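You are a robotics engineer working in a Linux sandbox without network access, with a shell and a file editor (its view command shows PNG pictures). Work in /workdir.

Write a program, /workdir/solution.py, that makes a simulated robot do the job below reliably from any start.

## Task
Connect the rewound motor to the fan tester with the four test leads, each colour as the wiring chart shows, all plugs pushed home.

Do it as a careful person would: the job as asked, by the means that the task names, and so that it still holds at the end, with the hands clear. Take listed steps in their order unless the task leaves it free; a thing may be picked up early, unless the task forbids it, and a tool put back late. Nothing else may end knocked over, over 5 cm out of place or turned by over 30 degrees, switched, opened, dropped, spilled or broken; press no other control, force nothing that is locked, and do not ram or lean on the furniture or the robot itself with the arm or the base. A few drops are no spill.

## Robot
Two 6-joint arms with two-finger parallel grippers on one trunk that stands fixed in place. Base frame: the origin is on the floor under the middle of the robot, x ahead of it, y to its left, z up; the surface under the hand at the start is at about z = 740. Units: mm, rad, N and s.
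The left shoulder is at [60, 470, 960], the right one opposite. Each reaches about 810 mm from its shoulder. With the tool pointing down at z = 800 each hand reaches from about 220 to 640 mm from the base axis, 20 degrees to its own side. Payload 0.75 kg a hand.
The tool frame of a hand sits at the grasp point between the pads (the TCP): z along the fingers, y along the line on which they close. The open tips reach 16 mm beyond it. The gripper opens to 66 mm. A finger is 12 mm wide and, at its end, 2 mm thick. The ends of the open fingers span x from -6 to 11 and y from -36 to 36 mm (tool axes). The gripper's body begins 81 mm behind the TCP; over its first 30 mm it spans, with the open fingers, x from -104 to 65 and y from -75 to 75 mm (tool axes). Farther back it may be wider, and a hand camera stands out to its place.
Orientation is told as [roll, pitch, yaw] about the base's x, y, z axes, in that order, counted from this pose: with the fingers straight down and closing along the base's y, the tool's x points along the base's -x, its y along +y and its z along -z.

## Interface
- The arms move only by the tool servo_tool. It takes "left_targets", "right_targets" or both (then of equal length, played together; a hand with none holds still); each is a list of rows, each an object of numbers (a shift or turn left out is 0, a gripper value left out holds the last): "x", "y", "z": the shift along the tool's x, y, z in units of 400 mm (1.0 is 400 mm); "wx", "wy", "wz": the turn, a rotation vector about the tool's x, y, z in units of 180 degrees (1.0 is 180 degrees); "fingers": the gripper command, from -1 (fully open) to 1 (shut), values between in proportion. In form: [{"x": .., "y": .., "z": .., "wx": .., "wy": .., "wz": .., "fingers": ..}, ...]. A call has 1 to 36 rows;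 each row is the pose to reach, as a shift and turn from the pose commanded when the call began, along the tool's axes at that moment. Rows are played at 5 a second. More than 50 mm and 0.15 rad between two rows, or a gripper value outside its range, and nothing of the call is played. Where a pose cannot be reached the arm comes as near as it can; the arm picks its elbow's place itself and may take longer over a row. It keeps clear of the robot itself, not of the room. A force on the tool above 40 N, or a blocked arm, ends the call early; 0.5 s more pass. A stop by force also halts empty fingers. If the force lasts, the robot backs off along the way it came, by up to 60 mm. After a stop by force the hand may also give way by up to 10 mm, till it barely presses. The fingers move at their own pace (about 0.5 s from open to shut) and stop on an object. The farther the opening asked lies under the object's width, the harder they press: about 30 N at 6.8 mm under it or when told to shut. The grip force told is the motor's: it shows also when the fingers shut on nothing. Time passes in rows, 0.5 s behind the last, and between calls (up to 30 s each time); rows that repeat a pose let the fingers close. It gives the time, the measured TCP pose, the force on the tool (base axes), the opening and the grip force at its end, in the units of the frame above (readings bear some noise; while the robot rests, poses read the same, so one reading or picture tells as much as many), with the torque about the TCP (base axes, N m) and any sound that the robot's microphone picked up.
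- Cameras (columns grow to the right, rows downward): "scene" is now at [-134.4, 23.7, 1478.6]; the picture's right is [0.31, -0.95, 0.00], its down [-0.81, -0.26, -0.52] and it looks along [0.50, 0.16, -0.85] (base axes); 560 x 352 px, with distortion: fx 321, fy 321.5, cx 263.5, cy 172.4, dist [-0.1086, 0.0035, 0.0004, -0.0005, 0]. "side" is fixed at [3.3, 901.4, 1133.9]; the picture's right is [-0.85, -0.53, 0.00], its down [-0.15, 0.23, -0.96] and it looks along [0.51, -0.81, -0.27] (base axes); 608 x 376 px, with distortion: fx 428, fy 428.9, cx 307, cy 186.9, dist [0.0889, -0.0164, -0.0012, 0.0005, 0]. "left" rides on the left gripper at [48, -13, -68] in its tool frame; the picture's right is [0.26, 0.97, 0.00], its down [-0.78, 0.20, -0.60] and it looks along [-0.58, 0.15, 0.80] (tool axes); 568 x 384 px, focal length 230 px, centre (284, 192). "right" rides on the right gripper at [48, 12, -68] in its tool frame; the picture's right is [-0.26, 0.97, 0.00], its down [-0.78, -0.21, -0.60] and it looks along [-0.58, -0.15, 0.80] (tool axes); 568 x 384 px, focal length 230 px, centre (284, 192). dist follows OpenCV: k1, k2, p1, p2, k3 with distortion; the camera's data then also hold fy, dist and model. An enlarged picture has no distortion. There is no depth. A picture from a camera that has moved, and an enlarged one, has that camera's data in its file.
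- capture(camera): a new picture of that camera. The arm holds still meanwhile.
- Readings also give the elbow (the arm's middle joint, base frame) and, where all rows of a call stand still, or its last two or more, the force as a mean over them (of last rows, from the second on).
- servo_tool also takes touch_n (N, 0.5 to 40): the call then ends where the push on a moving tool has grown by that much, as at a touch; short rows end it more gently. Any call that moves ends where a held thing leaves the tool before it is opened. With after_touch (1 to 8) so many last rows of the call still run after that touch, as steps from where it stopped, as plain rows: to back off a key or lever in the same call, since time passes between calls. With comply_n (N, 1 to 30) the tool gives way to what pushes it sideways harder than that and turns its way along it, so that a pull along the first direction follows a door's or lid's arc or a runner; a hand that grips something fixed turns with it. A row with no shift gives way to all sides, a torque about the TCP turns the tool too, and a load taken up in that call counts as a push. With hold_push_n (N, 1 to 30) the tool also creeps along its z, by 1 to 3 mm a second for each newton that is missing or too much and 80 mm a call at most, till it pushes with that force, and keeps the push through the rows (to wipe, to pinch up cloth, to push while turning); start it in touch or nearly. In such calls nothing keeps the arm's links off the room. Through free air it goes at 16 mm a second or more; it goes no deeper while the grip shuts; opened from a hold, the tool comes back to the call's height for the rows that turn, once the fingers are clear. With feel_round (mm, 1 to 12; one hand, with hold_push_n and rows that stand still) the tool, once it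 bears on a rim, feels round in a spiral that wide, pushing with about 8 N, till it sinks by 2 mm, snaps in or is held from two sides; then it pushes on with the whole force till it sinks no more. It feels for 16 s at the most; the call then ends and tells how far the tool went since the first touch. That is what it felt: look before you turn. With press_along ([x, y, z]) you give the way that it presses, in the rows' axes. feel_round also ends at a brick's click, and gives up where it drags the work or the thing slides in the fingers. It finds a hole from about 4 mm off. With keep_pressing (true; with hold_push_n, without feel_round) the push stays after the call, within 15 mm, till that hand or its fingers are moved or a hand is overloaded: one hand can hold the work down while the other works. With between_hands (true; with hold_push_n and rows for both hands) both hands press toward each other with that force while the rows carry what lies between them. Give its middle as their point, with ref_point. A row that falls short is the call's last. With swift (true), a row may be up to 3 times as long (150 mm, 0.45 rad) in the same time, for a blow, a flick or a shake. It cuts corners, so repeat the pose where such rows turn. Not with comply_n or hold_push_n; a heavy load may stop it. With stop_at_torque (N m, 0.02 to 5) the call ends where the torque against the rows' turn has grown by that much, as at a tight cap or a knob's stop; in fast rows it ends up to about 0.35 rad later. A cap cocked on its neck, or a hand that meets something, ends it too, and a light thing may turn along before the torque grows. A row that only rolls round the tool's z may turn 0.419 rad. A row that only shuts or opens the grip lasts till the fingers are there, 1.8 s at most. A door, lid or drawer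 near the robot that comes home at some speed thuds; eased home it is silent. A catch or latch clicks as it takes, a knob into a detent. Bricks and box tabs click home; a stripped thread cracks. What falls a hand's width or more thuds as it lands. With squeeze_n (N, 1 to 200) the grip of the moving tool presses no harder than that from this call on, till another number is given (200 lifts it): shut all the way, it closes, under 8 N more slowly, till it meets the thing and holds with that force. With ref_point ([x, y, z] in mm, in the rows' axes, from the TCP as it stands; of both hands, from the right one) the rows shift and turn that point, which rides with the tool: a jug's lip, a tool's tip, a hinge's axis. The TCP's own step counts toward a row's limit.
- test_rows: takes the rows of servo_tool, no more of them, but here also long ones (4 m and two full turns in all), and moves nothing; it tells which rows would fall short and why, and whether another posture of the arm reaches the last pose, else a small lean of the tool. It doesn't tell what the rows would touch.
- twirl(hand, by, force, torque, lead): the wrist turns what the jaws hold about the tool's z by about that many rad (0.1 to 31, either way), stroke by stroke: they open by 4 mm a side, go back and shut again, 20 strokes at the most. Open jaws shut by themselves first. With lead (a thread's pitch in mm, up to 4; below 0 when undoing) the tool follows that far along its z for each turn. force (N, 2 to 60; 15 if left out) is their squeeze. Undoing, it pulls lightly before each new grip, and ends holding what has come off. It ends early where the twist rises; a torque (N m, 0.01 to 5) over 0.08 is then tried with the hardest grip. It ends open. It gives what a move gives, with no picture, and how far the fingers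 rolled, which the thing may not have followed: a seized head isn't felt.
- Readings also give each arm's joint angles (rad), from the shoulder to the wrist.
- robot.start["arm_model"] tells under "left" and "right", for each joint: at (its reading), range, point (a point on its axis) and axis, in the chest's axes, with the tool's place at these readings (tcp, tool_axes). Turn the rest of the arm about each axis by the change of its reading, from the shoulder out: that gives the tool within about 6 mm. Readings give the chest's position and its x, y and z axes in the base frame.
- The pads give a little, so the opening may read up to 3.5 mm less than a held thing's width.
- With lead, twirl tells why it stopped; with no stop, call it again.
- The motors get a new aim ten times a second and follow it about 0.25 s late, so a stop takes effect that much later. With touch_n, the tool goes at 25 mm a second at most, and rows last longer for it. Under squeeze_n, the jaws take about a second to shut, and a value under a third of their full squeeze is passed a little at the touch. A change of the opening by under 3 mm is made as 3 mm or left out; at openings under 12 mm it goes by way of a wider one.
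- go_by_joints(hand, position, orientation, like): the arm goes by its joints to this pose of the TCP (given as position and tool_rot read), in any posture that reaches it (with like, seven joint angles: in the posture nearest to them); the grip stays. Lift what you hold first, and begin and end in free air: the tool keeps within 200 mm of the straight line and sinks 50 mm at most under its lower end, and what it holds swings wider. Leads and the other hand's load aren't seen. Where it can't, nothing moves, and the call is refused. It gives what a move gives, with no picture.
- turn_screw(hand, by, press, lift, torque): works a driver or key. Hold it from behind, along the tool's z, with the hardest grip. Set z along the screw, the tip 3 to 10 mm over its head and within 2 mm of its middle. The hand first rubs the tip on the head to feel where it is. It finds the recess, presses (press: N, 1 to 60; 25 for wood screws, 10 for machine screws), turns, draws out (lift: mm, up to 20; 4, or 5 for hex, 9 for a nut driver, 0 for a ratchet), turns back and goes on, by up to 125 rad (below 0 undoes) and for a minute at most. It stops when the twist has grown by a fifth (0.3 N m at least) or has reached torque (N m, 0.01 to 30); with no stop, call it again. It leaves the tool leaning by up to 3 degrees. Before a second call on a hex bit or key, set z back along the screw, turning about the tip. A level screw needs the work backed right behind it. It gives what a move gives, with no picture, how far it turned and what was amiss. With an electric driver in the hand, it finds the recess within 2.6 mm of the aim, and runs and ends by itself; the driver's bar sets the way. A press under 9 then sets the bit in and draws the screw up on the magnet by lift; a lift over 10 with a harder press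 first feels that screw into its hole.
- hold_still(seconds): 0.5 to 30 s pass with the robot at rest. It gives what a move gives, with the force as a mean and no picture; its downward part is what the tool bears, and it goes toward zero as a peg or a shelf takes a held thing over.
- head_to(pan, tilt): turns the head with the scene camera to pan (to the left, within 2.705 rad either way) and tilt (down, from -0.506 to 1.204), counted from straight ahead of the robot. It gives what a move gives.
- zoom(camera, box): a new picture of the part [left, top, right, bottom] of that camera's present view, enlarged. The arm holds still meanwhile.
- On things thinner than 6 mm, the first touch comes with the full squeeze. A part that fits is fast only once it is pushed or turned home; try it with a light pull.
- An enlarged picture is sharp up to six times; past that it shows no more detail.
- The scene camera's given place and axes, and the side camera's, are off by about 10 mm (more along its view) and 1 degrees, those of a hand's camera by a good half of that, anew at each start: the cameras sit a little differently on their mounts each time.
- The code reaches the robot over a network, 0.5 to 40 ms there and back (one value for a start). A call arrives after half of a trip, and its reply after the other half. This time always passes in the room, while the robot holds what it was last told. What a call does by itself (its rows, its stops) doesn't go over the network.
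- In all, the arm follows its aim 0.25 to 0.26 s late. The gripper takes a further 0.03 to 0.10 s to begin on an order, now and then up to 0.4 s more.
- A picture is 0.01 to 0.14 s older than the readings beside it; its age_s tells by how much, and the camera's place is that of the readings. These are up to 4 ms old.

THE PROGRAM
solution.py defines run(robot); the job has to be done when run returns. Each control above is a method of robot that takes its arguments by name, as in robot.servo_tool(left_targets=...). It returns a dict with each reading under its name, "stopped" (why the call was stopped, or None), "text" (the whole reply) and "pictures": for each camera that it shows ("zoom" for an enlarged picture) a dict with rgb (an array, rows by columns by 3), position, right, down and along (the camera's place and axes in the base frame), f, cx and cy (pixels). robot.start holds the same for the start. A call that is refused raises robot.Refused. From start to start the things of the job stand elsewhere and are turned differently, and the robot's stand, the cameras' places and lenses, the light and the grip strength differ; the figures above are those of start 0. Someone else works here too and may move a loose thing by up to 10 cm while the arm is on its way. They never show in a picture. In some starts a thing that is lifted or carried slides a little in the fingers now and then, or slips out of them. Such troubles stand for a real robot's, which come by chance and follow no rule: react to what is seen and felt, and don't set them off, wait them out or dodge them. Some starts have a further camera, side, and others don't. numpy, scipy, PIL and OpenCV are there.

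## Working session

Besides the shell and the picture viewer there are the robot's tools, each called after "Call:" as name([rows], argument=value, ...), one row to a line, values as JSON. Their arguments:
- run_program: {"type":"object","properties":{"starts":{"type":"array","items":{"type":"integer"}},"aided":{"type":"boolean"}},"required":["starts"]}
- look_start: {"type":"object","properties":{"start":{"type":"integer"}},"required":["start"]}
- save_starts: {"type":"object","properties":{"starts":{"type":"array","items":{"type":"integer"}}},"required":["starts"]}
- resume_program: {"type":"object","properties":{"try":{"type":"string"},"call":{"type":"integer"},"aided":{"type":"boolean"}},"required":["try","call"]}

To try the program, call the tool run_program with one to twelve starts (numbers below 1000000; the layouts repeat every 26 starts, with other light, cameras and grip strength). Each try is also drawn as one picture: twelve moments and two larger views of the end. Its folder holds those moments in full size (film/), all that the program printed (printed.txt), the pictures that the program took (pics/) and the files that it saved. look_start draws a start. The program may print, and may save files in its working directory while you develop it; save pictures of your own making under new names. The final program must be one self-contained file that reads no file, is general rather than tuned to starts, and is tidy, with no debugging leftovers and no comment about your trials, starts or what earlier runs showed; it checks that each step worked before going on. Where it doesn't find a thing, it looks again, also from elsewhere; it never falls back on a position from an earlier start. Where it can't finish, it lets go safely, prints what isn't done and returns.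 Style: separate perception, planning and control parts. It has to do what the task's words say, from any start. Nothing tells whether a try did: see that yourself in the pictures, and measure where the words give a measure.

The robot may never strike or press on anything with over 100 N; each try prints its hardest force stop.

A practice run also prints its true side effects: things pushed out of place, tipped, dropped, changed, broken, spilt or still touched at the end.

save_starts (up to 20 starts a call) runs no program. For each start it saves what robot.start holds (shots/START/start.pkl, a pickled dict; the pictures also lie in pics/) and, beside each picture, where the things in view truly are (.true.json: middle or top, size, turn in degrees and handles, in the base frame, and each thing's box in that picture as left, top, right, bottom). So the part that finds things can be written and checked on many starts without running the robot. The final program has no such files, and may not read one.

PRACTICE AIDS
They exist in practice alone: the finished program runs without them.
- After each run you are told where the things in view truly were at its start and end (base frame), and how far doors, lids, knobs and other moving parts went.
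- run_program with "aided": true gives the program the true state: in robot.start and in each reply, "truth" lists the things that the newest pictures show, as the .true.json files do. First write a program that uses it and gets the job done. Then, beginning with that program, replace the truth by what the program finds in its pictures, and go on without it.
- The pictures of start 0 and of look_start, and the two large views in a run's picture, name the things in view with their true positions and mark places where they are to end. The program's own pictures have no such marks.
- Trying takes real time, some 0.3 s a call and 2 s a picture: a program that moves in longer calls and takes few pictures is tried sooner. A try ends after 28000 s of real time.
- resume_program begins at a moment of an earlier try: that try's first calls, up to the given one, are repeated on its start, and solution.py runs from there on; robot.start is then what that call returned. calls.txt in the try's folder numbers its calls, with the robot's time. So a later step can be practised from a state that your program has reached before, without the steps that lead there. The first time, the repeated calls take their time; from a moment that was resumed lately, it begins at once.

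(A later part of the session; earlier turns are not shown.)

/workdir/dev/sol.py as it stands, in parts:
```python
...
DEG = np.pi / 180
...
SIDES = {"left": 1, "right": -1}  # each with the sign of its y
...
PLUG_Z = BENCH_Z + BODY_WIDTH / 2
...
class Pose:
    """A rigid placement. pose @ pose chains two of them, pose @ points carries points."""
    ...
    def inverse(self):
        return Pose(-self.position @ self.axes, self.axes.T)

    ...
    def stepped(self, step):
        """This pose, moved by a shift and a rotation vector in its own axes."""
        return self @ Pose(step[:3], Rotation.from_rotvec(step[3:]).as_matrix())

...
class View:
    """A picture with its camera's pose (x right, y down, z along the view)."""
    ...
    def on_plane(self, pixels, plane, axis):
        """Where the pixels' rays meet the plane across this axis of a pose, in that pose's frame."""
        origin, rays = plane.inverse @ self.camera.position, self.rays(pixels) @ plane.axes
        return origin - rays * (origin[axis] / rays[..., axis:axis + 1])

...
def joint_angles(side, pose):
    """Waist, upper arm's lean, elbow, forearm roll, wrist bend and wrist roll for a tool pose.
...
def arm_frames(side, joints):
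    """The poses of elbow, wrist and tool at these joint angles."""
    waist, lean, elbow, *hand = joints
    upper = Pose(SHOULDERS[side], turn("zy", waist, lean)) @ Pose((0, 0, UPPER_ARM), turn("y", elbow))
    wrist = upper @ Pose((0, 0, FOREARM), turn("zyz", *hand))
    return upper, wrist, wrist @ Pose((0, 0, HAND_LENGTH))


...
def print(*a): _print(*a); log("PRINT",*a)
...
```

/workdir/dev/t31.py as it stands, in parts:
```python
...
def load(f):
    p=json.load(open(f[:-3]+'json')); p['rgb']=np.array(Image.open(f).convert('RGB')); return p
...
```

```bash
cd /workdir/dev; cat src/t_job.py
```

```text
# =================================================================================================
# The job
# =================================================================================================

HEAD_AIMS = ((0.08, 0.8), (0.45, 0.75), (-0.3, 0.75))
PARKING = {side: Pose((320, 540 * sign, 1000), TOOL_DOWN) for side, sign in SIDES.items()}
HAND_STATIONS = (("left", 230, 420), ("left", 230, 200), ("left", 330, 60),
                 ("right", 230, -330), ("right", 230, -120), ("right", 330, -200))
BENCH_MIDDLE, BENCH_EXTENT = (410, 90), (260, 540)
SURE_SCORE, DOUBTFUL_SCORE = 1.08, 0.86
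LEAD_REACH, OVER_CORDS = 450.0, BENCH_Z + 135
MOST_ROUNDS, MOST_SETBACKS = 40, 16
MOST_SETBACKS = 9  #DBG


@dataclass
class Task:
    """A loose plug and the socket that it belongs in.

    sighted tells that a hand's camera has found the plug, covered that it lay under a cord.
    """
    colour: str
    plug: Pose
    panel: Panel
    socket: int
    grasp: Grasp = None
    sighted: bool = False
    covered: bool = False


class Job:
    """What is known of the bench, and the steps that connect the leads."""

    def __init__(self, robot):
        robot = Listener(robot)
        self.head = Head(robot)
        self.arms = {side: Arm(robot, side) for side in SIDES}
        self.panels, self.sockets = {}, {}
        self.bench_views, self.failed, self.reseats = [], [], {}

    @property
    def boxes(self):
        return obstacles(self.panels.values())

    def open_panels(self, colour):
        return [panel for panel in self.panels.values() if colour not in panel.plugs.values()]

    def missing(self):
        """The connections that are still to be made, as (colour, instrument)."""
        made = [(colour, panel.name) for panel in self.panels.values()
                for socket, colour in panel.plugs.items() if socket not in panel.proud]
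        return [pair for pair in itertools.product(COLOURS, INSTRUMENT_BLOCKS) if pair not in made]

    def run(self):
        """Work on till everything is connected or there were too many setbacks."""
        setbacks = 0
        for _ in range(MOST_ROUNDS):
            if not self.missing() or setbacks >= MOST_SETBACKS:
                break
            for step in (self.work, self.withdraw, self.inspect):
                try:
                    step()
                except Setback as setback:
                    print(f"Setback: {setback}.")
                    setbacks += 1

    def work(self):
        """Do the next thing. A plug that stands proud goes first, unless it has withstood three tries."""
        if not self.sockets:
            self.get_ready()
            self.find_panels()
            self.align_head()
            self.read_chart()
        for panel in self.panels.values():
            self.track_panel(panel)
        loose = any(self.open_panels(colour) for colour in COLOURS)
        for panel in self.panels.values():
            for socket in panel.proud:
                if len(self.reseats.setdefault((panel.name, socket), [])) < 3 or not loose:
                    return self.reseat(panel, socket)
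        return self.carry_out(self.choose())

    # ---- moving about

    def travel(self, arm, goal, **options):
        arm.go(*plan_route(arm.side, arm.pose, goal, self.boxes), **options)

    def park(self, arm):
        if np.linalg.norm(arm.pose.position - PARKING[arm.side].position) > 40:
            self.travel(arm, PARKING[arm.side])

    def take_turn(self, side):
        """The arm on this side, with the other one parked."""
        for other in self.arms.values():
            if other.side != side:
                self.park(other)
        return self.arms[side]

    def withdraw(self):
        """Draw both hands back from whatever they are at and up out of the cords, and park them."""
        for arm in self.arms.values():
            if arm.pose.position[2] < BENCH_Z + 90:
                back = arm.pose @ Pose((0, 0, -70))
                arm.play([back, back.shifted((0, 0, max(OVER_CORDS - back.position[2], 0)))], stride=15.0)
            for _ in range(3):
                try:
                    self.park(arm)
                    break
                except Setback:
                    arm.play([arm.pose.shifted((-30, 0, 60))], stride=15.0)

    def get_ready(self):
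        """Calibrate each hand's camera over the bare bench, and clear the head's view."""
        for side, arm in self.arms.items():
            for x, y in ((360, 400), (300, 300), (380, 500)):
                self.travel(arm, Pose((x, y * SIDES[side], 950), TOOL_DOWN), opening=WIDE_OPEN)
                if arm.calibrate():
                    break
            self.park(arm)

    # ---- looking

    def cameras(self):
        """Cameras to search with, one after another; each is brought into place first."""
        self.head.aim(*HEAD_AIMS[0])
        yield self.head
        for side, x, y in HAND_STATIONS:
            self.travel(self.take_turn(side), Pose((x, y, 950), TOOL_DOWN), opening=WIDE_OPEN)
            yield self.arms[side]
        self.park(self.arms[side])
        for aim in HEAD_AIMS[1:]:
            self.head.aim(*aim)
            yield self.head

    def find_panels(self):
        for camera in self.cameras():
            for y in (80, 280, -120):
                view = camera.look(grid((380, 660), (y - 190, y + 190), (SOCKET_Z,)))
                for score, face in find_socket_rows(view, (520, y), (190, 230)):
                    if all(np.linalg.norm(face.position - p.pose.position) > 100 for p in self.panels.values()):
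                        close = camera.look(face @ grid((0,), (-120, 120), (-30, 45)))
                        for _, face in find_socket_rows(close, face.position[:2], (40, 130)):
                            panel = describe_panel(close, fit_upright(close, face))
                            self.panels.setdefault(panel.name, panel)
                            log("panel", panel.name, score, panel.pose.position, panel.pose.heading / DEG)  #DBG
                if len(self.panels) == 2:
                    return
        raise Setback("the motor's and the tester's sockets were not both found")

    def align_head(self):
        """Correct the head camera's place by where each hand's camera finds the panel on its side."""
        gaps = []
        for side, panel in zip(SIDES, sorted(self.panels.values(), key=lambda panel: -panel.pose.position[1])):
            self.track_panel(panel)
            arm, before = self.take_turn(side), panel.pose
            self.travel(arm, overlook(side, before), opening=WIDE_OPEN)
            seen = sight_bare_panel(arm, panel)
            self.park(arm)
            self.track_panel(panel)
            if seen and np.linalg.norm(panel.pose.position - before.position) < 10:
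                gaps.append((seen.position - before.position) * (1, 1, 0))
                log("GAP", side, seen.position - before.position, seen.position, fmt(Pose().step_to(arm.twist)))  #DBG
        shift = np.sum(gaps, 0) / max(len(gaps), 1)
        self.head.shift += shift
        for panel in self.panels.values():
            panel.pose = panel.pose.shifted(shift)

    def read_chart(self):
        middle = np.mean([panel.pose.position for panel in self.panels.values()], 0) + (260, 0, 150)
        for camera in self.cameras():
            bars = find_chart_bars(camera.look(middle + grid((0,), (-450, 450), (-180, 220))), middle)
            if bars:
                view = camera.look(np.concatenate([cube(end, 115) * (0, 1, 1) + (middle[0], 0, 0)
                                                   for bar in bars.values() for end in bar]))
                bars = find_chart_bars(view, middle)
            if bars:
                sockets = {name: match_words(chart_words(view, bars, end), self.panels[name].words)
                           for end, name in enumerate(("motor", "tester"))}
                log("chart", sockets)  #DBG
                if all(sockets.values()):
                    self.sockets = sockets
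                    return
        raise Setback("the wiring chart could not be read")

    def track_panel(self, panel):
        """Look with the head whether an instrument has moved."""
        self.head.aim(*HEAD_AIMS[0])
        panel.pose = follow_panel(self.head.look(panel.pose @ grid((0,), (-200, 200), (-125, 140))), panel)

    def survey_bench(self, camera):
        """Look over the bench anew, with the instruments and the plugs in them left out."""
        tiles = [grid((190, 620), (y - 270, y + 270), (PLUG_Z,)) for y in (320, -130)]
        self.bench_views = [camera.look(tile) for tile in (tiles if camera is self.head else [None])]
        for view, box in itertools.product(self.bench_views, self.boxes[1:]):
            view.hide(np.maximum(box.corners, (-np.inf, -np.inf, BENCH_Z + 22)), 0)

    def loose_plugs(self, colour, least_score):
        found = [plug for view in self.bench_views for plug in find_plugs(view, colour, BENCH_MIDDLE, BENCH_EXTENT)]
        log("lying", colour, [(s, p.position[:2], p.heading / DEG) for s, p in best_apart(found, 0.8)])  #DBG
        plugs = []
        for score, plug in best_apart(found):
            failures = self.failures(colour, plug)
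            sure = score > SURE_SCORE or any(task.sighted for task in failures)
            if len(failures) < (5 if sure else 1 if score > least_score else 0):
                plugs.append(plug)
        return plugs

    def check_plugs(self, panel, sockets):
        """Forget those of the sockets' plugs that are not seen standing there, so that they are done again."""
        view = self.head.look(panel.pose @ grid((-120, 0), (-130, 130), (-50, 40)))
        for socket in list(sockets):
            if not shows_plug(view, panel.pose, socket, panel.plugs[socket]):
                del panel.plugs[socket]
                panel.proud.discard(socket)

    def inspect(self):
        """Look at the plugs that stand proud, or at all of them once all seems done."""
        done = not self.missing()
        for panel in self.panels.values():
            if done or panel.proud:
                self.track_panel(panel)
                self.check_plugs(panel, panel.plugs if done else panel.proud)

    # ---- choosing

    def failures(self, colour, plug):
        """The tasks that came to nothing with a plug of this colour at this place."""
        return [task for task in self.failed
                if task.colour == colour and np.linalg.norm(task.plug.position - plug.position) < 20]

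    def lead_tasks(self, colour, least_score):
        """The loose plugs of a lead with their sockets, each with a rank; the least goes first.

        Plugs near the instruments go first, before other leads come to hang over them.
        """
        panels = self.open_panels(colour)
        plugs = self.loose_plugs(colour, least_score)[:len(panels)]

        def way(plug, panel):
            return np.linalg.norm(facing(panel.pose, self.sockets[panel.name][colour], 0, 15).position - plug.position)

        def rank(plug, panel):
            dragged = max(max(way(other, panel) for other in plugs) - LEAD_REACH, 0)
            return (min(box.distance(plug.position) for box in self.boxes[1:]) + dragged
                    + 300 * max(len(self.failures(colour, plug)) - 2, 0))

        order = min(itertools.permutations(panels), key=lambda order: sum(map(way, plugs, order)))
        return [(rank(plug, panel), Task(colour, plug, panel, self.sockets[panel.name][colour]))
                for plug, panel in zip(plugs, order)]

    def plan(self, task):
        """Give the task a grasp. Tells if there is one."""
        failed = [failure.grasp for failure in self.failures(task.colour, task.plug)]
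        grasp = plan_pickup(task.plug, task.panel.pose, task.socket, self.boxes, failed, task.covered)
        log("CHOICE", task.colour, task.panel.name, 0.0 if grasp else np.inf, grasp and (grasp.side, grasp.tilt / DEG, grasp.roll / DEG, grasp.skew / DEG, grasp.ahead, grasp.towing), "call", CALLS[0])  #DBG
        task.grasp = grasp or task.grasp
        return grasp is not None

    def choose(self):
        """The next task, with its grasp."""
        for least_score, camera in ((s, camera) for s in (SURE_SCORE, DOUBTFUL_SCORE) for camera in self.cameras()):
            self.survey_bench(camera)
            ranked = [entry for colour in COLOURS if self.open_panels(colour)
                      for entry in self.lead_tasks(colour, least_score)]
            for _, task in sorted(ranked, key=lambda entry: entry[0]):
                if self.plan(task):
                    return task
        raise Setback("no loose plug was found within reach")

    # ---- connecting

    def reach_for(self, task):
        """Bring a hand over the plug; returns the plug's pose as that hand sees it.

        The grasp is planned anew where the plug proves to lie the other way round or under a cord.
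        """
        for _ in range(3):
            arm = self.take_turn(task.grasp.side)
            self.travel(arm, task.grasp.standoff(task.plug), opening=task.grasp.opening)
            seen, covered = sight_plug(arm, task.colour, task.plug)
            task.sighted = True
            if seen.axes[:, 0] @ task.plug.axes[:, 0] > 0 and (task.covered or not covered):
                return seen
            task.plug, task.covered = level_pose(*task.plug.position, seen.heading), task.covered or covered
            if not self.plan(task):
                break
        raise Setback(f"the {task.colour} plug can't be taken as it lies")

    def carry_out(self, task):
        """Take the plug and push it home. If it doesn't get into its socket, it is laid on the bench."""
        held = None
        try:
            seen = self.reach_for(task)
            arm = self.arms[task.grasp.side]
            held = take_plug(arm, task.colour, task.grasp, seen, self.boxes)
            if not task.grasp.towing:
                held, view = refit_held(arm, task.colour, held)
                if lies_under_cord(view, task.colour, arm.pose @ held):
                    let_go(arm)
                    raise Setback(f"another lead came along with the {task.colour} plug")
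                self.connect(arm, task, held)
        except Setback as setback:  #DBG
            log("TROUBLE", setback, "call", CALLS[0])  #DBG
            raise  #DBG
        finally:
            if task.socket not in task.panel.plugs:
                self.failed.append(task)
                self.lay_aside(self.arms[task.grasp.side], task, held or task.grasp.held)

    def connect(self, arm, task, held):
        if (held.inverse @ FINGERTIPS)[2] > BODY_WIDTH / 2 - 3.5:
            raise Setback(f"the {task.colour} plug is held by too little of it")
        self.track_panel(task.panel)
        cost, approach = plan_insertion(arm.side, held, task.panel.pose, task.socket, self.boxes)
        log("insertion", cost, approach and (approach.wriggle / DEG, approach.roll / DEG))  #DBG
        if cost >= LAYOVER_COST:
            raise Setback(f"the {task.colour} plug has to be taken anew to reach its socket")
        self.travel(arm, lookout(arm.side, task.panel.pose, task.socket, approach.roll), stride=25.0)
        Insertion(arm, task.colour, held, task.panel, task.socket, approach).insert()

    def reseat(self, panel, socket):
        """Take a plug that stands proud anew, and push it home."""
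        colour, tried = panel.plugs[socket], self.reseats[panel.name, socket]
        log("RESEAT", colour, panel.name, "call", CALLS[0])  #DBG
        boxes = obstacles(self.panels.values(), (panel.name, socket))
        cost, (grasp, approach) = plan_regrasp(panel.pose, socket, boxes, tried)
        tried.append(grasp)
        if cost < np.inf:
            arm = self.take_turn(grasp.side)
            self.travel(arm, lookout(arm.side, panel.pose, socket, approach.roll), opening=SOCKET_OPENING + 6)
            Insertion(arm, colour, grasp.held, panel, socket, approach).reseat()
        if socket in panel.proud:
            raise Setback(f"the {colour} plug still stands proud of the {panel.name}")

    def lay_aside(self, arm, task, held):
        """Lay the plug, if the hand holds it, on a free part of the bench or else where it was."""
        woods = [(view, colour_mask(view, "wood")) for view in self.bench_views]
        patch, brink = grid(np.arange(-28, 29, 4), np.arange(-24, 25, 3), (-4,)), grid((-65,), range(-40, 41, 4), (-6,))

        def bare(points):
            return max(view.warp(wood, points).mean() for view, wood in woods)

        def clutter(plug):
            return 1 - bare(plug @ patch) * (1.0 if bare(plug.position + brink) > 0.4 else 0.6)

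        try:
            if arm.holding:
                place = plan_layover(arm.side, arm.pose, held, task.panel.pose, task.socket, self.boxes, clutter)
                log("lay aside", place and (place.position, place.heading / DEG))  #DBG
                self.travel(arm, (place or task.plug).shifted((0, 0, 50)) @ held.inverse, stride=25.0)
                arm.settle((place or task.plug).shifted((0, 0, 25)) @ held.inverse, 3.0)
        finally:
            let_go(arm)


def run(robot):
    job = Job(robot)
    job.run()
    for colour, name in job.missing():
        print(f"Not done: the {colour} lead is not plugged into the {name}.")
    if not job.missing():
        print("All eight plugs are home, as the wiring chart shows.")
```

```bash
cd /workdir/dev; ./final.sh; cp -r src src_053; cat src/c_plug.py src/d_panel.py
```

```text
# =================================================================================================
# Perception: plugs
# =================================================================================================

# Weights of red, green and blue that make each plug stand out from wood, shadow and panels.
CONTRAST = {"black": (-2, 0, 1), "red": (1, -2, 0), "yellow": (0, 1, -2), "blue": (-1.3, 0, 1)}


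def against_wood(view):
    """The logarithms of each pixel's red, green and blue over those of the bench top about it."""
    logs = np.log(blurred(view.rgb, 0.8) + 4)
    coarse = logs[::4, ::4]
    warm, cool = coarse[..., 0] - coarse[..., 1], coarse[..., 2] - coarse[..., 1]
    woody = (warm > 0.08) & (warm < 0.55) & (cool < -0.08) & (cool > -0.6) & (coarse[..., 1] > np.log(45))
    woody &= view.clear[::4, ::4] > 0
    usual = np.median(coarse[woody], 0) if woody.sum() > 100 else np.log((140, 108, 82))
    weight = np.float32(woody & (np.ptp(coarse - usual, axis=2) < 0.25))
    near = blurred(np.float32(coarse - usual) * weight[..., None], 10) / (blurred(weight, 10)[..., None] + 0.05)
    return logs - usual - cv2.resize(near, view.size.tolist())


def colour_mask(view, colour):
    """From 0 to 1: how surely each pixel shows a plug of this colour, even in a highlight, or "wood"."""
    logs = against_wood(view)
    red, blue, light = logs[..., 0] - logs[..., 1], logs[..., 2] - logs[..., 1], logs[..., 1]
    factors = {
        "red": [(red, 0.3, 0.6), (logs[..., 0], -0.9, -0.6)],
        "yellow": [(blue + red - 0.5 * light.clip(0), -0.35, -0.6), (blue, 0.0, -0.12), (red, 0.45, 0.25),
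                   (light, -0.9, -0.6)],
        "blue": [(blue, 0.35, 0.6), (red, -0.25, -0.42)],
        "black": [(blue - red, 0.05, 0.2), (light + 2 * red, -0.3, -0.65), (blue - red, 1.1, 0.8)],
        "wood": [(np.hypot(red, blue), 0.3, 0.2), (light, -1.1, -0.8)],
    }[colour]
    return (np.prod([ramp(*factor) for factor in factors], 0) * view.clear).astype(np.float32)


def other_leads(view, colour):
    """From 0 to 1: how surely each pixel shows a lead of another colour than this."""
    masks = {name: colour_mask(view, name) for name in COLOURS}
    masks["black"] *= 1 if colour == "black" else ramp(against_wood(view)[..., 1], -0.3, -0.6)
    own = masks.pop(colour)
    return np.max(list(masks.values()), 0) * (1 - own)


def plug_match(view, mask, places, headings):
    """How well a plug lying at each of the places with each of the headings explains the mask."""
    sight = places.mean(0) - view.camera.position
    smear = sight[:2] / abs(sight[2]) * BODY_WIDTH / 2
    body = grid(np.linspace(-13, 13, 7), (-5, 0, 5))
    sleeve, pin = grid((-19, -22, -25), (0,)), grid((22, 26), (0,))
    cord = grid((-34, -42), np.arange(-9, 10, 3))
    scores = np.empty((len(places), len(headings)))
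    for index, heading in enumerate(headings):
        axes = turn("z", heading)[:, :2]
        ahead, aside = np.abs(smear @ axes[:2]) + (BODY_LENGTH / 2 + 2.5, BODY_WIDTH / 2 + 2.5)
        border = np.r_[grid(np.linspace(-12, 12, 5), (-aside, aside)), grid((ahead,), (-5, 5))]

        def seen(pattern):
            return view.warp(mask, places[:, None] + pattern @ axes.T)

        tail = seen(cord).reshape(len(places), 2, -1).max(2).mean(1)
        scores[:, index] = (seen(body).mean(1) - seen(border).mean(1)
                            + 0.15 * (seen(sleeve).mean(1) + tail) - 0.1 * seen(pin).mean(1))
    return scores


def align_plug(view, mask, guess, reach, swing):
    """The level pose within a reach and a swing of a guess that best explains the mask: (score, pose)."""
    place, heading = guess.position, guess.heading
    for shifts, turns in ((np.arange(-reach, reach + 1, 3.0), np.arange(-swing, swing + 1, 12.0)),
                          (np.arange(-3, 3.1, 1.0), np.arange(-10, 11, 2.5))):
        near, headings = place + grid(shifts, shifts, (0,)), heading + turns * DEG
        scores = ndimage.uniform_filter1d(plug_match(view, mask, near, headings), 3, axis=1, mode="nearest")
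        at, angle = np.unravel_index(scores.argmax(), scores.shape)
        place, heading = near[at], headings[angle]
    return scores.max(), level_pose(*place, wrapped(heading))


def find_plugs(view, colour, centre, extent):
    """Plugs of this colour on the bench within the extent about a centre, as (score, pose)."""
    mask, wood = colour_mask(view, colour), colour_mask(view, "wood")
    xs, ys = (np.arange(c - e, c + e, 1.5) for c, e in zip(centre, extent))
    places = grid(xs, ys, (PLUG_Z,)).reshape(len(xs), len(ys), 3)
    top = view.warp(mask, places)
    blobs = (blurred(top, 3.0) - blurred(top, 10.0)) * (blurred(view.warp(wood, places), 12.0) > 0.2)
    peaks = np.argwhere((blobs == ndimage.maximum_filter(blobs, 17)) & (blobs > 0.3))
    plugs = []
    for peak in sorted(map(tuple, peaks), key=lambda at: -blobs[at])[:14]:
        score, pose = align_plug(view, mask, Pose(places[peak]), 9, 180)
        whole = view.warp(view.clear, pose @ grid((-16, 0, 16), (-7, 7), (0,))).min() > 0.9
        flanks = view.warp(wood, pose @ grid(np.arange(-15, 16, 5), (-22, -17, 17, 22), (0,)))
        if whole and flanks.mean() > 0.3:
            plugs.append((score, pose))
    return best_apart(plugs)


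def best_apart(plugs, least_score=0.7):
    """The scored plugs that are good enough, best first, without repeats."""
    kept = []
    for score, pose in sorted(plugs, key=lambda plug: -plug[0]):
        if score > least_score and all(np.linalg.norm(pose.position - p.position) > 40 for _, p in kept):
            kept.append((score, pose))
    return kept


def plug_contrast(view, colour):
    """An image in which a plug of this colour is lighter than what lies about it."""
    return blurred(view.rgb @ np.float32(CONTRAST[colour]), 0.8)


def fit_plug(view, image, guess, spread, reaches, flanks=True):
    """Fit a plug's body and cable sleeve to a close view, with or without the lower edges of its flanks."""
    near_end = np.sign((guess.inverse @ view.camera.position)[0])

    def outline(pose):
        edges = []
        for part, others in ((PLUG_BODY, (PLUG_PIN, PLUG_SLEEVE, PLUG_CORD)), (PLUG_SLEEVE, (PLUG_BODY, PLUG_CORD))):
            points, normals = convex_outline(view, pose, part, 0.5)
            covered = sum(view.silhouette(pose @ other, 0.5) for other in others)
            free = sample(covered, view.project(pose @ points)) < 0.1
            if part is PLUG_BODY and not flanks:
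                free &= (points[:, 2] > BODY_WIDTH / 2 - 2.5) | (points[:, 0] * near_end > BODY_LENGTH / 2 - 1.4)
            edges.append(Edges(view, image, points[free], normals[free], 12.0))
        return edges

    return fit_outline(outline, guess, spread, reaches)


def best_fit(fits, enough=0.85):
    """The best of the fits; those after one that is good enough are not worked out."""
    tried = []
    for fit in fits:
        tried.append(fit)
        if fit.share > enough and fit.count > 45:
            break
    return max(tried, key=lambda fit: fit.count * fit.share)


def fit_lying_plug(view, colour, guess, spread, reach=15):
    """Fit a plug that lies within a reach of a guess. It may be propped up or rolled by a cord.

    A black plug differs from its shadow by hue alone, and its flanks mirror the bench.
    """
    image = plug_contrast(view, colour)
    if colour == "black":
        image = image / 2 + np.log(blurred(view.rgb, 0.9) + 6) @ np.float32((-150, 0, 150))
    _, aligned = align_plug(view, colour_mask(view, colour), guess, reach, 12)
    nearer = unit(view.camera.position - aligned.position)
    shifted = [(aligned.shifted(step * nearer) @ Pose(shift), spread)
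               for step in (0, 8) for shift in grid((0, -5, 5), (0, -4, 4), (0,))]
    propped = [(aligned @ Pose(axes=turn("yx", pitch, roll)), np.maximum(spread, (0, 0, 0, 0.3, 0.1, 0)))
               for pitch, roll in grid((0, -0.2, 0.2), (0, -0.4, 0.4, 0.78))]
    starts = [(guess, spread)] + shifted + propped
    return best_fit(fit_plug(view, image, *start, (4, 2, 1, 1), colour != "black") for start in starts)


def unrolled(plug):
    """A plug's pose without its roll about the pin."""
    return Pose(plug.position, turn("zy", plug.heading, -np.arcsin(plug.axes[2, 0])))


def lies_reversed(view, colour, plug):
    """Whether the nearer end of a fitted plug shows the pin in place of the sleeve, or the other way round."""
    end = np.sign((plug.inverse @ view.camera.position)[0])
    across = unrolled(plug) @ grid((23 * end, 24 * end), np.arange(-6, 6.1, 0.5), (0,))
    width = 12.5 * view.warp(colour_mask(view, colour), across).mean()
    unhidden = view.warp(view.clear * (1 - other_leads(view, colour)), across[:, None]).mean()
    log("direction", end, width, unhidden)  #DBG
    return width > 5 if end > 0 else width < 2 and unhidden > 0.7


def lies_under_cord(view, colour, plug):
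    """Whether another lead lies across a fitted plug's body."""
    top = unrolled(plug) @ grid(np.arange(-13, 14), np.arange(-3, 4), (BODY_WIDTH / 2,))
    cover = view.warp(other_leads(view, colour), top).sum()
    log("cover", cover)  #DBG
    return cover > 15


def fit_held_plug(view, colour, held):
    """Fit the plug between the fingers, allowing for a slide. Poses are in the tool frame."""
    image = plug_contrast(view, colour)
    slides = [(0, 0, 0), (-5, 0, 0), (5, 0, 0), (0, -3, 0), (0, 3, 0), (0, 0, -0.2), (0, 0, 0.2), (10, 0, 0), (-10, 0, 0)]
    best = best_fit(fit_plug(view, image, view.tool @ held.stepped((ahead, 0, up, 0, pitch, 0)),
                             (3, 0.3, 3, 0.005, 0.04, 0.005), (2.5, 1.5, 1, 1)) for ahead, up, pitch in slides)
    return Fit(view.tool.inverse @ best.pose, best.share, best.count)


def hide_plug(view, pose):
    for part in (PLUG_BODY, PLUG_PIN, PLUG_SLEEVE):
        view.hide(pose @ part, 0.5)

# =================================================================================================
# Perception: socket panels
# =================================================================================================

@dataclass
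class Panel:
    """An instrument's socket panel: its pose, its print, and the colours plugged in, by socket.

    proud holds the sockets whose plugs have not snapped home yet.
    """
    name: str
    pose: Pose
    pattern: np.ndarray
    words: np.ndarray
    plugs: dict = field(default_factory=dict)
    proud: set = field(default_factory=set)


def facing(face, socket, roll, gap, above=0.0):
    """The pose of a plug that points at a socket with its tip this gap before a panel's face."""
    return face @ Pose((-PIN_TIP - gap, SOCKET_Y[socket], above), turn("x", roll))


def hide_standing_plugs(view, face, sockets):
    for socket in sockets:
        view.hide(face @ grid((-44, 0), SOCKET_Y[socket] + np.array((-8, 8)), (-8, 8)), 0.5)


def shows_plug(view, face, socket, colour):
    """Whether a plug of this colour stands in the socket."""
    top = facing(face, socket, 0.0, -PIN_LENGTH) @ grid(np.arange(-12, 13, 3), (-3, 0, 3), (BODY_WIDTH / 2,))
    log("inspect", colour, view.warp(colour_mask(view, colour), top).mean())  #DBG
    return view.warp(colour_mask(view, colour), top).mean() > 0.3


def circle(radius, count):
    """Points of a circle on a panel's face, about its origin."""
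    angle = np.linspace(0, 2 * np.pi, count, endpoint=False)
    return radius * np.stack([0 * angle, np.cos(angle), np.sin(angle)], 1)


def find_socket_rows(view, centre, extent):
    """Rows of four sockets (dark holes amid even, light rings) near a place, as (score, pose)."""
    light = np.log(blurred(view.rgb[..., 0], 0.7) + 4)
    xs, ys = (np.arange(c - e, c + e, 1.0) for c, e in zip(centre, extent))
    places = grid(xs, ys, (SOCKET_Z,)).reshape(len(xs), len(ys), 3)
    ring = np.stack([view.warp(light, places + point) for point in circle(6.5, 10)])
    holes = np.clip(2 * ring.min(0) - ring.max(0) - view.warp(light, places), 0, 0.5)
    holes = ndimage.maximum_filter(holes * (view.warp(view.clear, places) > 0.9), 3)
    headings = np.arange(-50, 50.1, 1.0) * DEG
    scores = np.zeros((len(headings),) + holes.shape, np.float32)
    for score, heading in zip(scores, headings):
        for y in SOCKET_Y:
            shift = np.array([[1, 0, -y * np.cos(heading)], [0, 1, y * np.sin(heading)]])
            score += cv2.warpAffine(holes, shift, holes.shape[::-1]) / 2
    scores, rows = ndimage.uniform_filter(scores, 3), []
    for _ in range(2):
        angle, i, j = np.unravel_index(scores.argmax(), scores.shape)
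        rows.append((scores[angle, i, j], level_pose(*places[i, j], headings[angle])))
        scores[:, np.linalg.norm(places - places[i, j], axis=2) < 170] = 0
    return best_apart(rows, 0.8)


def face_points(ys, zs):
    """Points of a panel's face as the rows and columns of a picture taken from the front."""
    return np.stack(np.broadcast_arrays(0.0, ys[None, ::-1], zs[::-1, None]), -1)


def face_pattern(view, pose, margin=(0, 0)):
    """The print about the sockets, 1 mm a pixel and freed of shading, and where it can be seen."""
    aside, up = margin
    pixels = view.project(pose @ face_points(np.arange(-95.0 - aside, 96 + aside), np.arange(-15.0 - up, 33 + up)))
    seen = (sample(view.clear, pixels) > 0.9).astype(np.float32)
    light = np.sqrt(sample(view.rgb[..., 0], pixels)) * seen
    fine, coarse = (blurred(light, sigma) / (blurred(seen, sigma) + 1e-3) for sigma in (1.2, 5.0))
    return (fine - coarse) * seen, seen


def match_face(view, panel, guess, reach):
    """Where a panel's print shows within reach (aside, up) of a guess, or nearer or farther: (correlation, pose)."""
    pattern, weight = panel.pattern.copy(), np.ones_like(panel.pattern)
    for socket in panel.plugs:
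        column = int(95 - SOCKET_Y[socket])
        pattern[22:, column - 16:column + 17] = weight[22:, column - 16:column + 17] = 0

    def best_at(depth, roll):
        pose = guess @ Pose((-depth * (guess.inverse @ view.camera.position)[0], 0, 0), turn("x", roll * DEG))
        image, seen = face_pattern(view, pose, reach)
        product, shown, power = (cv2.matchTemplate(first, second, cv2.TM_CCORR) for first, second in (
            (image, pattern), (seen, pattern ** 2), (image ** 2, weight)))
        scores = product / np.sqrt(np.maximum(shown, 0.5 * (pattern ** 2).sum()) * np.maximum(power, 1.0))
        row, column = np.unravel_index(scores.argmax(), scores.shape)
        return scores.max(), pose @ Pose((0, reach[0] - column, reach[1] - row)), depth, roll

    best = (0.0, guess, 0.0, 0.0)
    for depths, rolls in ((np.arange(-0.3, 0.31, 0.05), np.arange(-12, 13, 4)), ((-0.02, 0, 0.02), (-1.5, 0, 1.5))):
        best = max((best_at(*trial) for trial in grid(depths, rolls) + best[2:]), key=lambda match: match[0])
    return best[:2]


def fit_sockets(views, guess, spread, reaches, prior=None):
    """Fit a panel's pose to its rings and holes, in views taken from one camera pose."""
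    lights = [blurred(view.rgb[..., 0], 0.7) for view in views]

    def outline(pose):
        edges = []
        for radius, count, sign, step in ((RING_RADIUS, 48, 1, 5.0), (HOLE_RADIUS, 20, -1, 20.0)):
            outward = np.tile(circle(1.0, count), (4, 1))
            points = radius * outward + np.repeat(grid((0,), SOCKET_Y, (0,)), count, 0)
            for view, light in zip(views, lights):
                normals = outline_normals(view, pose, points, np.cross((1, 0, 0), outward), outward)
                edges.append(Edges(view, sign * light, points, normals, step))
        return edges

    return fit_outline(outline, guess, spread, reaches, prior)


def row_slip(view, panel, face):
    """How far aside of this pose, by whole sockets, a panel's words are read; None if none is read."""
    ranked = sorted(((socket_words(view, face @ Pose((0, slip, 0))) * panel.words).sum(1).max(), slip)
                    for slip in SOCKET_PITCH * np.arange(-2, 3))
    (second, _), (best, slip) = ranked[-2:]
    log("words", best, second, slip)  #DBG
    return slip if best > max(0.92, second + 0.06) else None


def locate_sockets(view, panel, guess):
    """A panel near a guess in a hand's view: (pose, likeness of its print, whether its words bear that out)."""
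    likeness, face = match_face(view, panel, guess, (100, 44))
    for _ in range(2):
        bare = copy.copy(view)
        hide_standing_plugs(bare, face, panel.plugs)
        fit = fit_sockets([bare], face, (20, 20, 20, 0.1, 0.1, 0.1), (3, 2, 1, 1), guess)
        dbg(view, "high", ringpts(fit.pose))  #DBG
        log("lookout", likeness, fmt(guess.step_to(fit.pose)), fit.share, fit.count)  #DBG
        face = fit.pose if fit.share > 0.4 else face
        slip = row_slip(view, panel, face)
        if not slip:
            break
        face = face @ Pose((0, slip, 0))
    return face, likeness, slip == 0


def stood_on_bench(view, face):
    """The upright pose, at the sockets' known height, that shows them where this pose does."""
    ends = view.on_plane(view.project(face @ grid((0,), SOCKET_Y[::3], (0,))), Pose((0, 0, SOCKET_Z)), 2)
    across = ends[0] - ends[1]
    return level_pose(*ends.mean(0)[:2], SOCKET_Z, np.arctan2(-across[0], across[1]))


def fit_upright(view, guess):
    """Fit the pose of a panel that stands on the bench to a view from afar."""
    return stood_on_bench(view, fit_sockets([view], guess, (3, 3, 0.3, 0.003, 0.003, 0.05), (2, 1, 1)).pose)


def follow_panel(view, panel):
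    """A panel's pose in a view from afar. It is the old one unless the words show it elsewhere."""
    for swing in (0, 15, -15, 28, -28):
        likeness, face = match_face(view, panel, panel.pose @ Pose(axes=turn("z", swing * DEG)), (115, 50))
        face = stood_on_bench(view, face)
        moved = panel.pose.step_to(face)
        log("track", panel.name, swing, likeness, fmt(moved))  #DBG
        if likeness > 0.45 and np.linalg.norm(moved[:3]) < 4 and abs(moved[5]) < 2 * DEG:
            break
        if likeness > 0.55:
            bare = copy.copy(view)
            hide_standing_plugs(bare, face, panel.plugs)
            face = fit_upright(bare, face)
            slip = row_slip(view, panel, face)
            if slip is not None:
                return face @ Pose((0, slip, 0))
    return panel.pose


def describe_panel(view, face):
    """The panel at this pose. The motor's is dark and the tester's light."""
    ring, ground = (np.median(view.warp(view.rgb[..., 1], face @ circle(radius, 12) + face.axes[:, 1] * 23))
                    for radius in (6.5, 15.0))
    name = "motor" if ground < 0.5 * ring else "tester"
    return Panel(name, face, face_pattern(view, face)[0], socket_words(view, face))
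```

```bash
cd /workdir/dev; cat e19.py; cat t32.py; cat ehead.py; cat dbg.py; cat summ.py
```

```text
import pickle
def run(robot):
    job=Job(robot); job.get_ready(); out={'truth':[], 'views':[]}
    rng=np.random.default_rng(1)
    for side,sg in SIDES.items():
        a=job.arms[side]
        for x,y,z,h,t,r in ((380,330,900,0,0,0),(380,330,900,0,25,0),(340,330,880,90,20,0),(340,330,880,45,30,0),(380,200,900,0,35,20),(380,200,900,0,15,-25),
                            (380,200,900,-45,20,0),(380,200,880,-90,20,0),(380,100,900,-90,35,0),(380,30,880,-90,35,0),(330,100,900,0,20,0),(330,100,900,-45,0,0),(330,200,900,90,0,0),(300,400,950,0,0,0)):
            pose=Pose((x,y*sg,z),turn('zxy',h*sg*DEG,r*sg*DEG,-t*DEG)@TOOL_DOWN)
            if strain(side,pose)==np.inf: _print('skip',side,x,y,h,t); continue
            try: job.travel(a,pose)
            except Setback as e: _print(e); continue
            rep=robot.hold_still(seconds=0.5); a.read(rep)
            c=robot.capture(camera=side)
            out['views'].append(dict(side=side,pic=c['pictures'][side],reading=(a.reading.position,a.reading.axes),mount=(a.mount.position,a.mount.axes),q=rep[side+'_joint angles'],cmd=(x,y*sg,z,h*sg,t,r*sg)))
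            out['truth']+=things(c)
        job.park(a)
    out['model']=robot.start['arm_model']
    pickle.dump(out,open('cal.pkl','wb'))
from sol import *
import sol,pickle,sys
from scipy.optimize import least_squares
sol.log=lambda *a:None
for st in (3,4,16):
    D=pickle.load(open(f'/workdir/runs/054_start{st}/cal.pkl','rb'))
    T={(t['name'].split()[0],tuple(t['centre'])) for t in D['truth'] if t['name'].endswith('test plug')}
    obs=[]
    for k,v in enumerate(D['views']):
        rd,m=Pose(*v['reading']),Pose(*v['mount']); view=View(v['pic'],rd@m,rd,66.0)
        for col in COLOURS:
            for s,p in find_plugs(view,col,rd.position[:2],(300,300)):
                c=min((np.array((*c[:2],PLUG_Z)) for n,c in T if n==col),key=lambda c:np.linalg.norm(c-p.position))
                if s>0.85 and np.linalg.norm(c-p.position)<130: obs.append((k,view.project(p.position),c,p.position-c))
    D['obs']=obs
    for v in D['views']: v['pic']={k:x for k,x in v['pic'].items() if k!='rgb'}
    pickle.dump(D,open(f'cal{st}.pkl','wb'))
    for k,v in enumerate(D['views']): print(st,v['side'],v['cmd'],*[o[3][:2].round() for o in obs if o[0]==k])

def things(r):
    t=r['truth']; return t['things'] if isinstance(t,dict) else t
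class Bare(Arm):
    def __init__(s,robot,side):
        s.robot,s.side,s.twist=Listener(robot),side,Pose(); s.read(robot.start)
    def read(s,r): Arm.read(s,r); s.reply=r
class Exp:
    def __init__(s,robot,side,col,head,inst,depth):
        s.robot,s.col,s.inst=robot,col,inst; s.a=a=Bare(robot,side); s.A=turn('z',head*DEG); s.n=s.A[:,0]; s.p0=a.pose; s.d0=depth
        s.pt=a.pose.inverse@(a.pose@(0,0,13)+29*s.n)
    def off(s): return (s.a.pose@s.pt-s.p0@s.pt)@s.A+(s.d0,0,0)
    def show(s,tag):
        a=s.a; _print(tag,s.off(),Rotation.from_matrix(a.pose.axes@s.p0.axes.T).as_rotvec()@s.A/DEG,'F',np.round(a.force@s.A),a.robot.snaps,(a.reply['stopped'] or '')[30:60])
    def tr(s):
        T=things(s.robot.capture(camera='scene'))+things(s.robot.capture(camera=s.a.side))
        _print({(*t['centre'],t['yaw'] if t['name']==s.inst else t['tilt']) for t in T if t['name']==s.inst or t['name']==s.col+' test plug' and t['centre'][2]>770})
def thrust(push,steps,**opt):
    arm=push.arm; pivot=Pose(push.start@push.point); poses=[]; here=joint_angles(arm.side,arm.reading); rows=[]
    for force,travel in steps:
        place=push.start.shifted(travel*push.direction)
        wrench=force*np.r_[push.direction,np.cross(arm.reading.axes@push.point,push.direction)]
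        aim=joint_angles(arm.side,place)+jacobian(arm.side,arm.reading).T@wrench/JOINT_STIFFNESS
        st=arm.reading.step_to(arm_frames(arm.side,here+wrapped(aim-push.aim))[2]); _print('   row',st[:3],st[3:]/DEG)
        rows.append(dict(zip(("x","y","z","wx","wy","wz"),(st/np.repeat((400,np.pi),3)).tolist())))
    push.aim=aim; r=arm.robot.servo_tool(**{arm.side+'_targets':rows},**opt); arm.read(r); return r['stopped']
class Again:
    """A robot whose start holds fresh pictures, for resumed tries."""
    def __init__(s,robot):
        s.robot=robot; r=dict(robot.hold_still(seconds=0.5)); r['pictures']={c:robot.capture(camera=c)['pictures'][c] for c in ('left','right')}; s.start=r
    def __getattr__(s,n): return getattr(s.robot,n)
def apply2(push,force,travel,swing=(0,0,0),hold=1):
    """force: vector in base axes"""
    arm,pivot=push.arm,Pose(push.start@push.point)
    place=(pivot.stepped(np.r_[travel*push.direction,swing])@pivot.inverse)@push.start
    wrench=np.r_[force,np.cross(arm.reading.axes@push.point,force)]
    aim=joint_angles(arm.side,place)+jacobian(arm.side,arm.reading).T@wrench/JOINT_STIFFNESS
    turns,push.aim=wrapped(aim-push.aim),aim
    return arm.play([arm_frames(arm.side,joint_angles(arm.side,arm.reading)+turns)[2]@arm.twist]*hold)
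class Push2(Push):
    FR=np.zeros(6)
    def __init__(s,arm,direction,point):
        Push.__init__(s,arm,direction,point); s.aim=arm.reading; s.joints=joint_angles(arm.side,arm.reading)
        s.lead=s.ways=np.sign(joint_angles(arm.side,arm.reading.shifted(4*direction))-s.joints); s.twist=0
    def apply(s,force,travel,twist=0):
        arm,pivot=s.arm,Pose(s.start@s.point)
        place=(pivot.stepped(np.r_[travel*s.direction,twist*s.direction])@pivot.inverse)@s.start
        wrench=force*np.r_[s.direction,np.cross(place.axes@s.point,s.direction)]
        joints=joint_angles(arm.side,place)
        if twist!=s.twist: s.ways=np.sign(wrapped(joints-s.joints))
        s.joints,s.twist=joints,twist
        aim=arm_frames(arm.side,joints+jacobian(arm.side,place).T@wrench/JOINT_STIFFNESS+s.FR*(s.ways-s.lead))[2]
        step,s.aim=s.aim.inverse@aim,aim
        return arm.play([arm.reading@step@arm.twist])

np.set_printoptions(precision=1,suppress=True,linewidth=250)
LOG=[]
def _f(x):
    if isinstance(x,(float,np.floating)): return f"{x:.2f}"
    if isinstance(x,(list,tuple)): return "("+" ".join(_f(y) for y in x)+")"
    return str(x)
def log(*a):
    with open('log.txt','a') as f: f.write(" ".join(_f(x) for x in a)+"\n")
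def fmt(s): return f"{s[:3]}{s[3:]/DEG}"
N=[0]
def dbg(view,name,clouds):
    im=view.rgb.astype(np.uint8).copy()
    for pts in clouds:
        for p in np.clip(view.project(pts),-999,9999): cv2.circle(im,(int(round(p[0]*16)),int(round(p[1]*16))),8,(0,255,0),-1,shift=4)
    N[0]+=1; cv2.imwrite(f"d{N[0]:03d}_{name}.jpg",im[:,:,::-1],[cv2.IMWRITE_JPEG_QUALITY,92]); log(f"      d{N[0]:03d}_{name}") if name in('plug','near','high') else None
def plugpts(view,pose): return [pose@convex_outline(view,pose,c,2.0)[0] for c in (PLUG_BODY,PLUG_PIN,PLUG_SLEEVE)]
def ringpts(pose): return [pose@(circle(r,n)+(0,y,0)) for y in SOCKET_Y for r,n in ((RING_RADIUS,24),(HOLE_RADIUS,8))]
_print=print
def print(*a): _print(*a); log("PRINT",*a)
CALLS=[0]
def trace(control,reply):
    CALLS[0]+=1
    for line in reply["text"].splitlines():
        if line.startswith("heard"): log("  ",line,"call",CALLS[0])
    if reply.get("stopped") and "as much as was asked" not in reply["stopped"]: log("   stopped:",reply["stopped"][:110],"call",CALLS[0])
    if control=="capture" or control=="zoom": TRUTH[0]=reply.get("truth")
TRUTH=[None]
def truth_of(*names):
    t=TRUTH[0]
    if not t: return ""
    t=t['things'] if isinstance(t,dict) else t
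    return [(x['name'][:6],np.array(x['centre']),x.get('yaw')) for x in t if any(n in x['name'] for n in names)]
import sys,re,glob
for d in sorted(sum((glob.glob(f'/workdir/runs/{a}*') for a in sys.argv[1:]),[]),key=lambda d:(d.split('_start')[0],int(d.split('start')[-1]))):
    print('==',d.split('/')[-1]); row=[]; ent=[]; held=''
    for l in open(d+'/log.txt'):
        n=[float(x) for x in re.findall(r'-?\d+\.?\d*',l)]
        if l.startswith('CHOICE'):
            if row: print(' ',*row)
            w=l.split(); row=[w[1][:3]+'/'+w[2][0], (w[4][1]+' t%.0f r%.0f s%.0f'%tuple(n[1:4])+(' TOW%.0f'%n[4] if 'True' in l else '') if 'inf' not in l else 'inf'),'@'+w[-1]]
        if l.startswith('RESEAT'): print(' ',*row); row=[l.strip()]
        if l.startswith('astride'): row.append('a(%.0f %.0f %.0f)'%tuple(n[:3])); ent=[]
        if l.startswith('insertion'): row.append('i%.0f/%.0f'%(n[-1],n[-2]) if len(n)>2 else 'iNone')
        if l.startswith('held'): held='z%.0f p%.0f'%(n[8],n[10])
        if l.startswith('lookout') and held: row.append(held); held=''
        if l.startswith('  tip'): last=n
        if l.startswith('  edge'): ent.append(1)
        if l.startswith('entered'): row.append('e%d(%.1f %.1f)>(%.1f %.1f %.1f)'%(len(ent),last[1],last[2],*n[:3])); ent=[]
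        if l.startswith('PUSH'): row.append(('SNAP' if n[1] else 'NO')+' F%.0f n%.0f d%.0f'%tuple(n[2:5]))
        if l.startswith('soft width'): row.append('sw%.0f'%n[0])
        if l.startswith('width'): row.append('w%.0f'%n[0])
        if l.startswith('ROLLED') or l.startswith('lay aside'): row.append(l.strip())
        if l.startswith('   stopped'): row.append('[STOP '+l.split(':')[2][1:34]+' '+l.split()[-1]+']')
        if l.startswith('   heard') and 'snap' not in l: row.append('['+l.strip()+']')
        if l.startswith('PRINT'): row.append('<<'+l[6:90].strip()+'>>')
    print(' ',*row)
```

```bash
cd /workdir/dev; cat src/[a-z]_*.py dbg.py > sol.py; cat > t33.py <<'EOF'
from sol import *
import sol,pickle,sys
from scipy.optimize import least_squares
sol.log=lambda *a:None
for st in (3,4,16):
    D=pickle.load(open(f'cal{st}.pkl','rb'))
    for side in SIDES:
        obs=[o for o in D['obs'] if D['views'][o[0]]['side']==side]
        V={}
        for k,v in enumerate(D['views']):
            pic=dict(v['pic'],rgb=np.zeros((2,2,3))); V[k]=(View(pic),Pose(*v['reading']),Pose(*v['mount']),joint_angles(v['side'],Pose(*v['reading'])))
        def res(p,mode):
            out=[]
            for k,px,c,e in obs:
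                view,rd,m,q=V[k]
                tool=rd@arm_frames(side,q)[2].inverse@arm_frames(side,q+p[:6])[2] if mode!='twist' else rd.stepped(np.r_[0,0,0,p[:3]])
                view.camera=tool@m
                out.append((view.on_plane(px,Pose((0,0,PLUG_Z)),2)-c)[:2])
            return np.array(out)
        print(st,side,len(obs),'raw',np.percentile(np.linalg.norm(res(np.zeros(6),'j'),axis=1),(50,75,90)))
        for mode in ('twist','joints'):
            r=least_squares(lambda p:np.r_[res(p,mode).ravel(),p*30],np.zeros(6),loss='cauchy',f_scale=5)
            print('   ',mode,r.x/DEG,np.percentile(np.linalg.norm(res(r.x,mode),axis=1),(50,75,90)))
EOF
python3 t33.py
```

```text
3 left 33 raw [24.6 47.  58.8]
    twist [-4.6  1.5  0.8  0.   0.   0. ] [31.1 41.  67.9]
    joints [-0.8  1.6 -1.   4.4  1.8  1. ] [2.5 4.1 7. ]
3 right 33 raw [18.1 31.3 44.1]
    twist [-0.2  0.4  2.4  0.   0.   0. ] [14.6 29.3 44.9]
    joints [-1.6 -0.4  1.1  4.5 -1.  -0.1] [2.5 3.6 5.8]
4 left 37 raw [42.6 53.8 68.9]
    twist [-3.   4.9 -9.2  0.   0.   0. ] [25.3 47.4 56.1]
    joints [ 2.4  0.3  0.1 -6.5  1.2 -0.6] [ 3.1  5.5 42. ]
4 right 21 raw [17.9 22.5 41.2]
    twist [ 2.2  3.  -3.   0.   0.   0. ] [11.6 16.9 41.2]
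    joints [ 0.8  1.6 -1.1 -3.3  1.2 -1.9] [ 3.2  3.7 10. ]
16 left 24 raw [ 7.9 13.  15.1]
    twist [ 0.1  1.2 -1.8  0.   0.   0. ] [ 5.1  8.1 10.9]
    joints [ 0.5  0.1  0.8 -1.3 -0.6  0.6] [2.6 3.5 6. ]
16 right 17 raw [ 26.3  34.6 120.2]
    twist [4.7 3.6 0.7 0.  0.  0. ] [27.2 36.  91.4]
    joints [ 0.6  1.4 -1.  -4.   2.6  0.4] [ 3.7  5.4 86.7]
```

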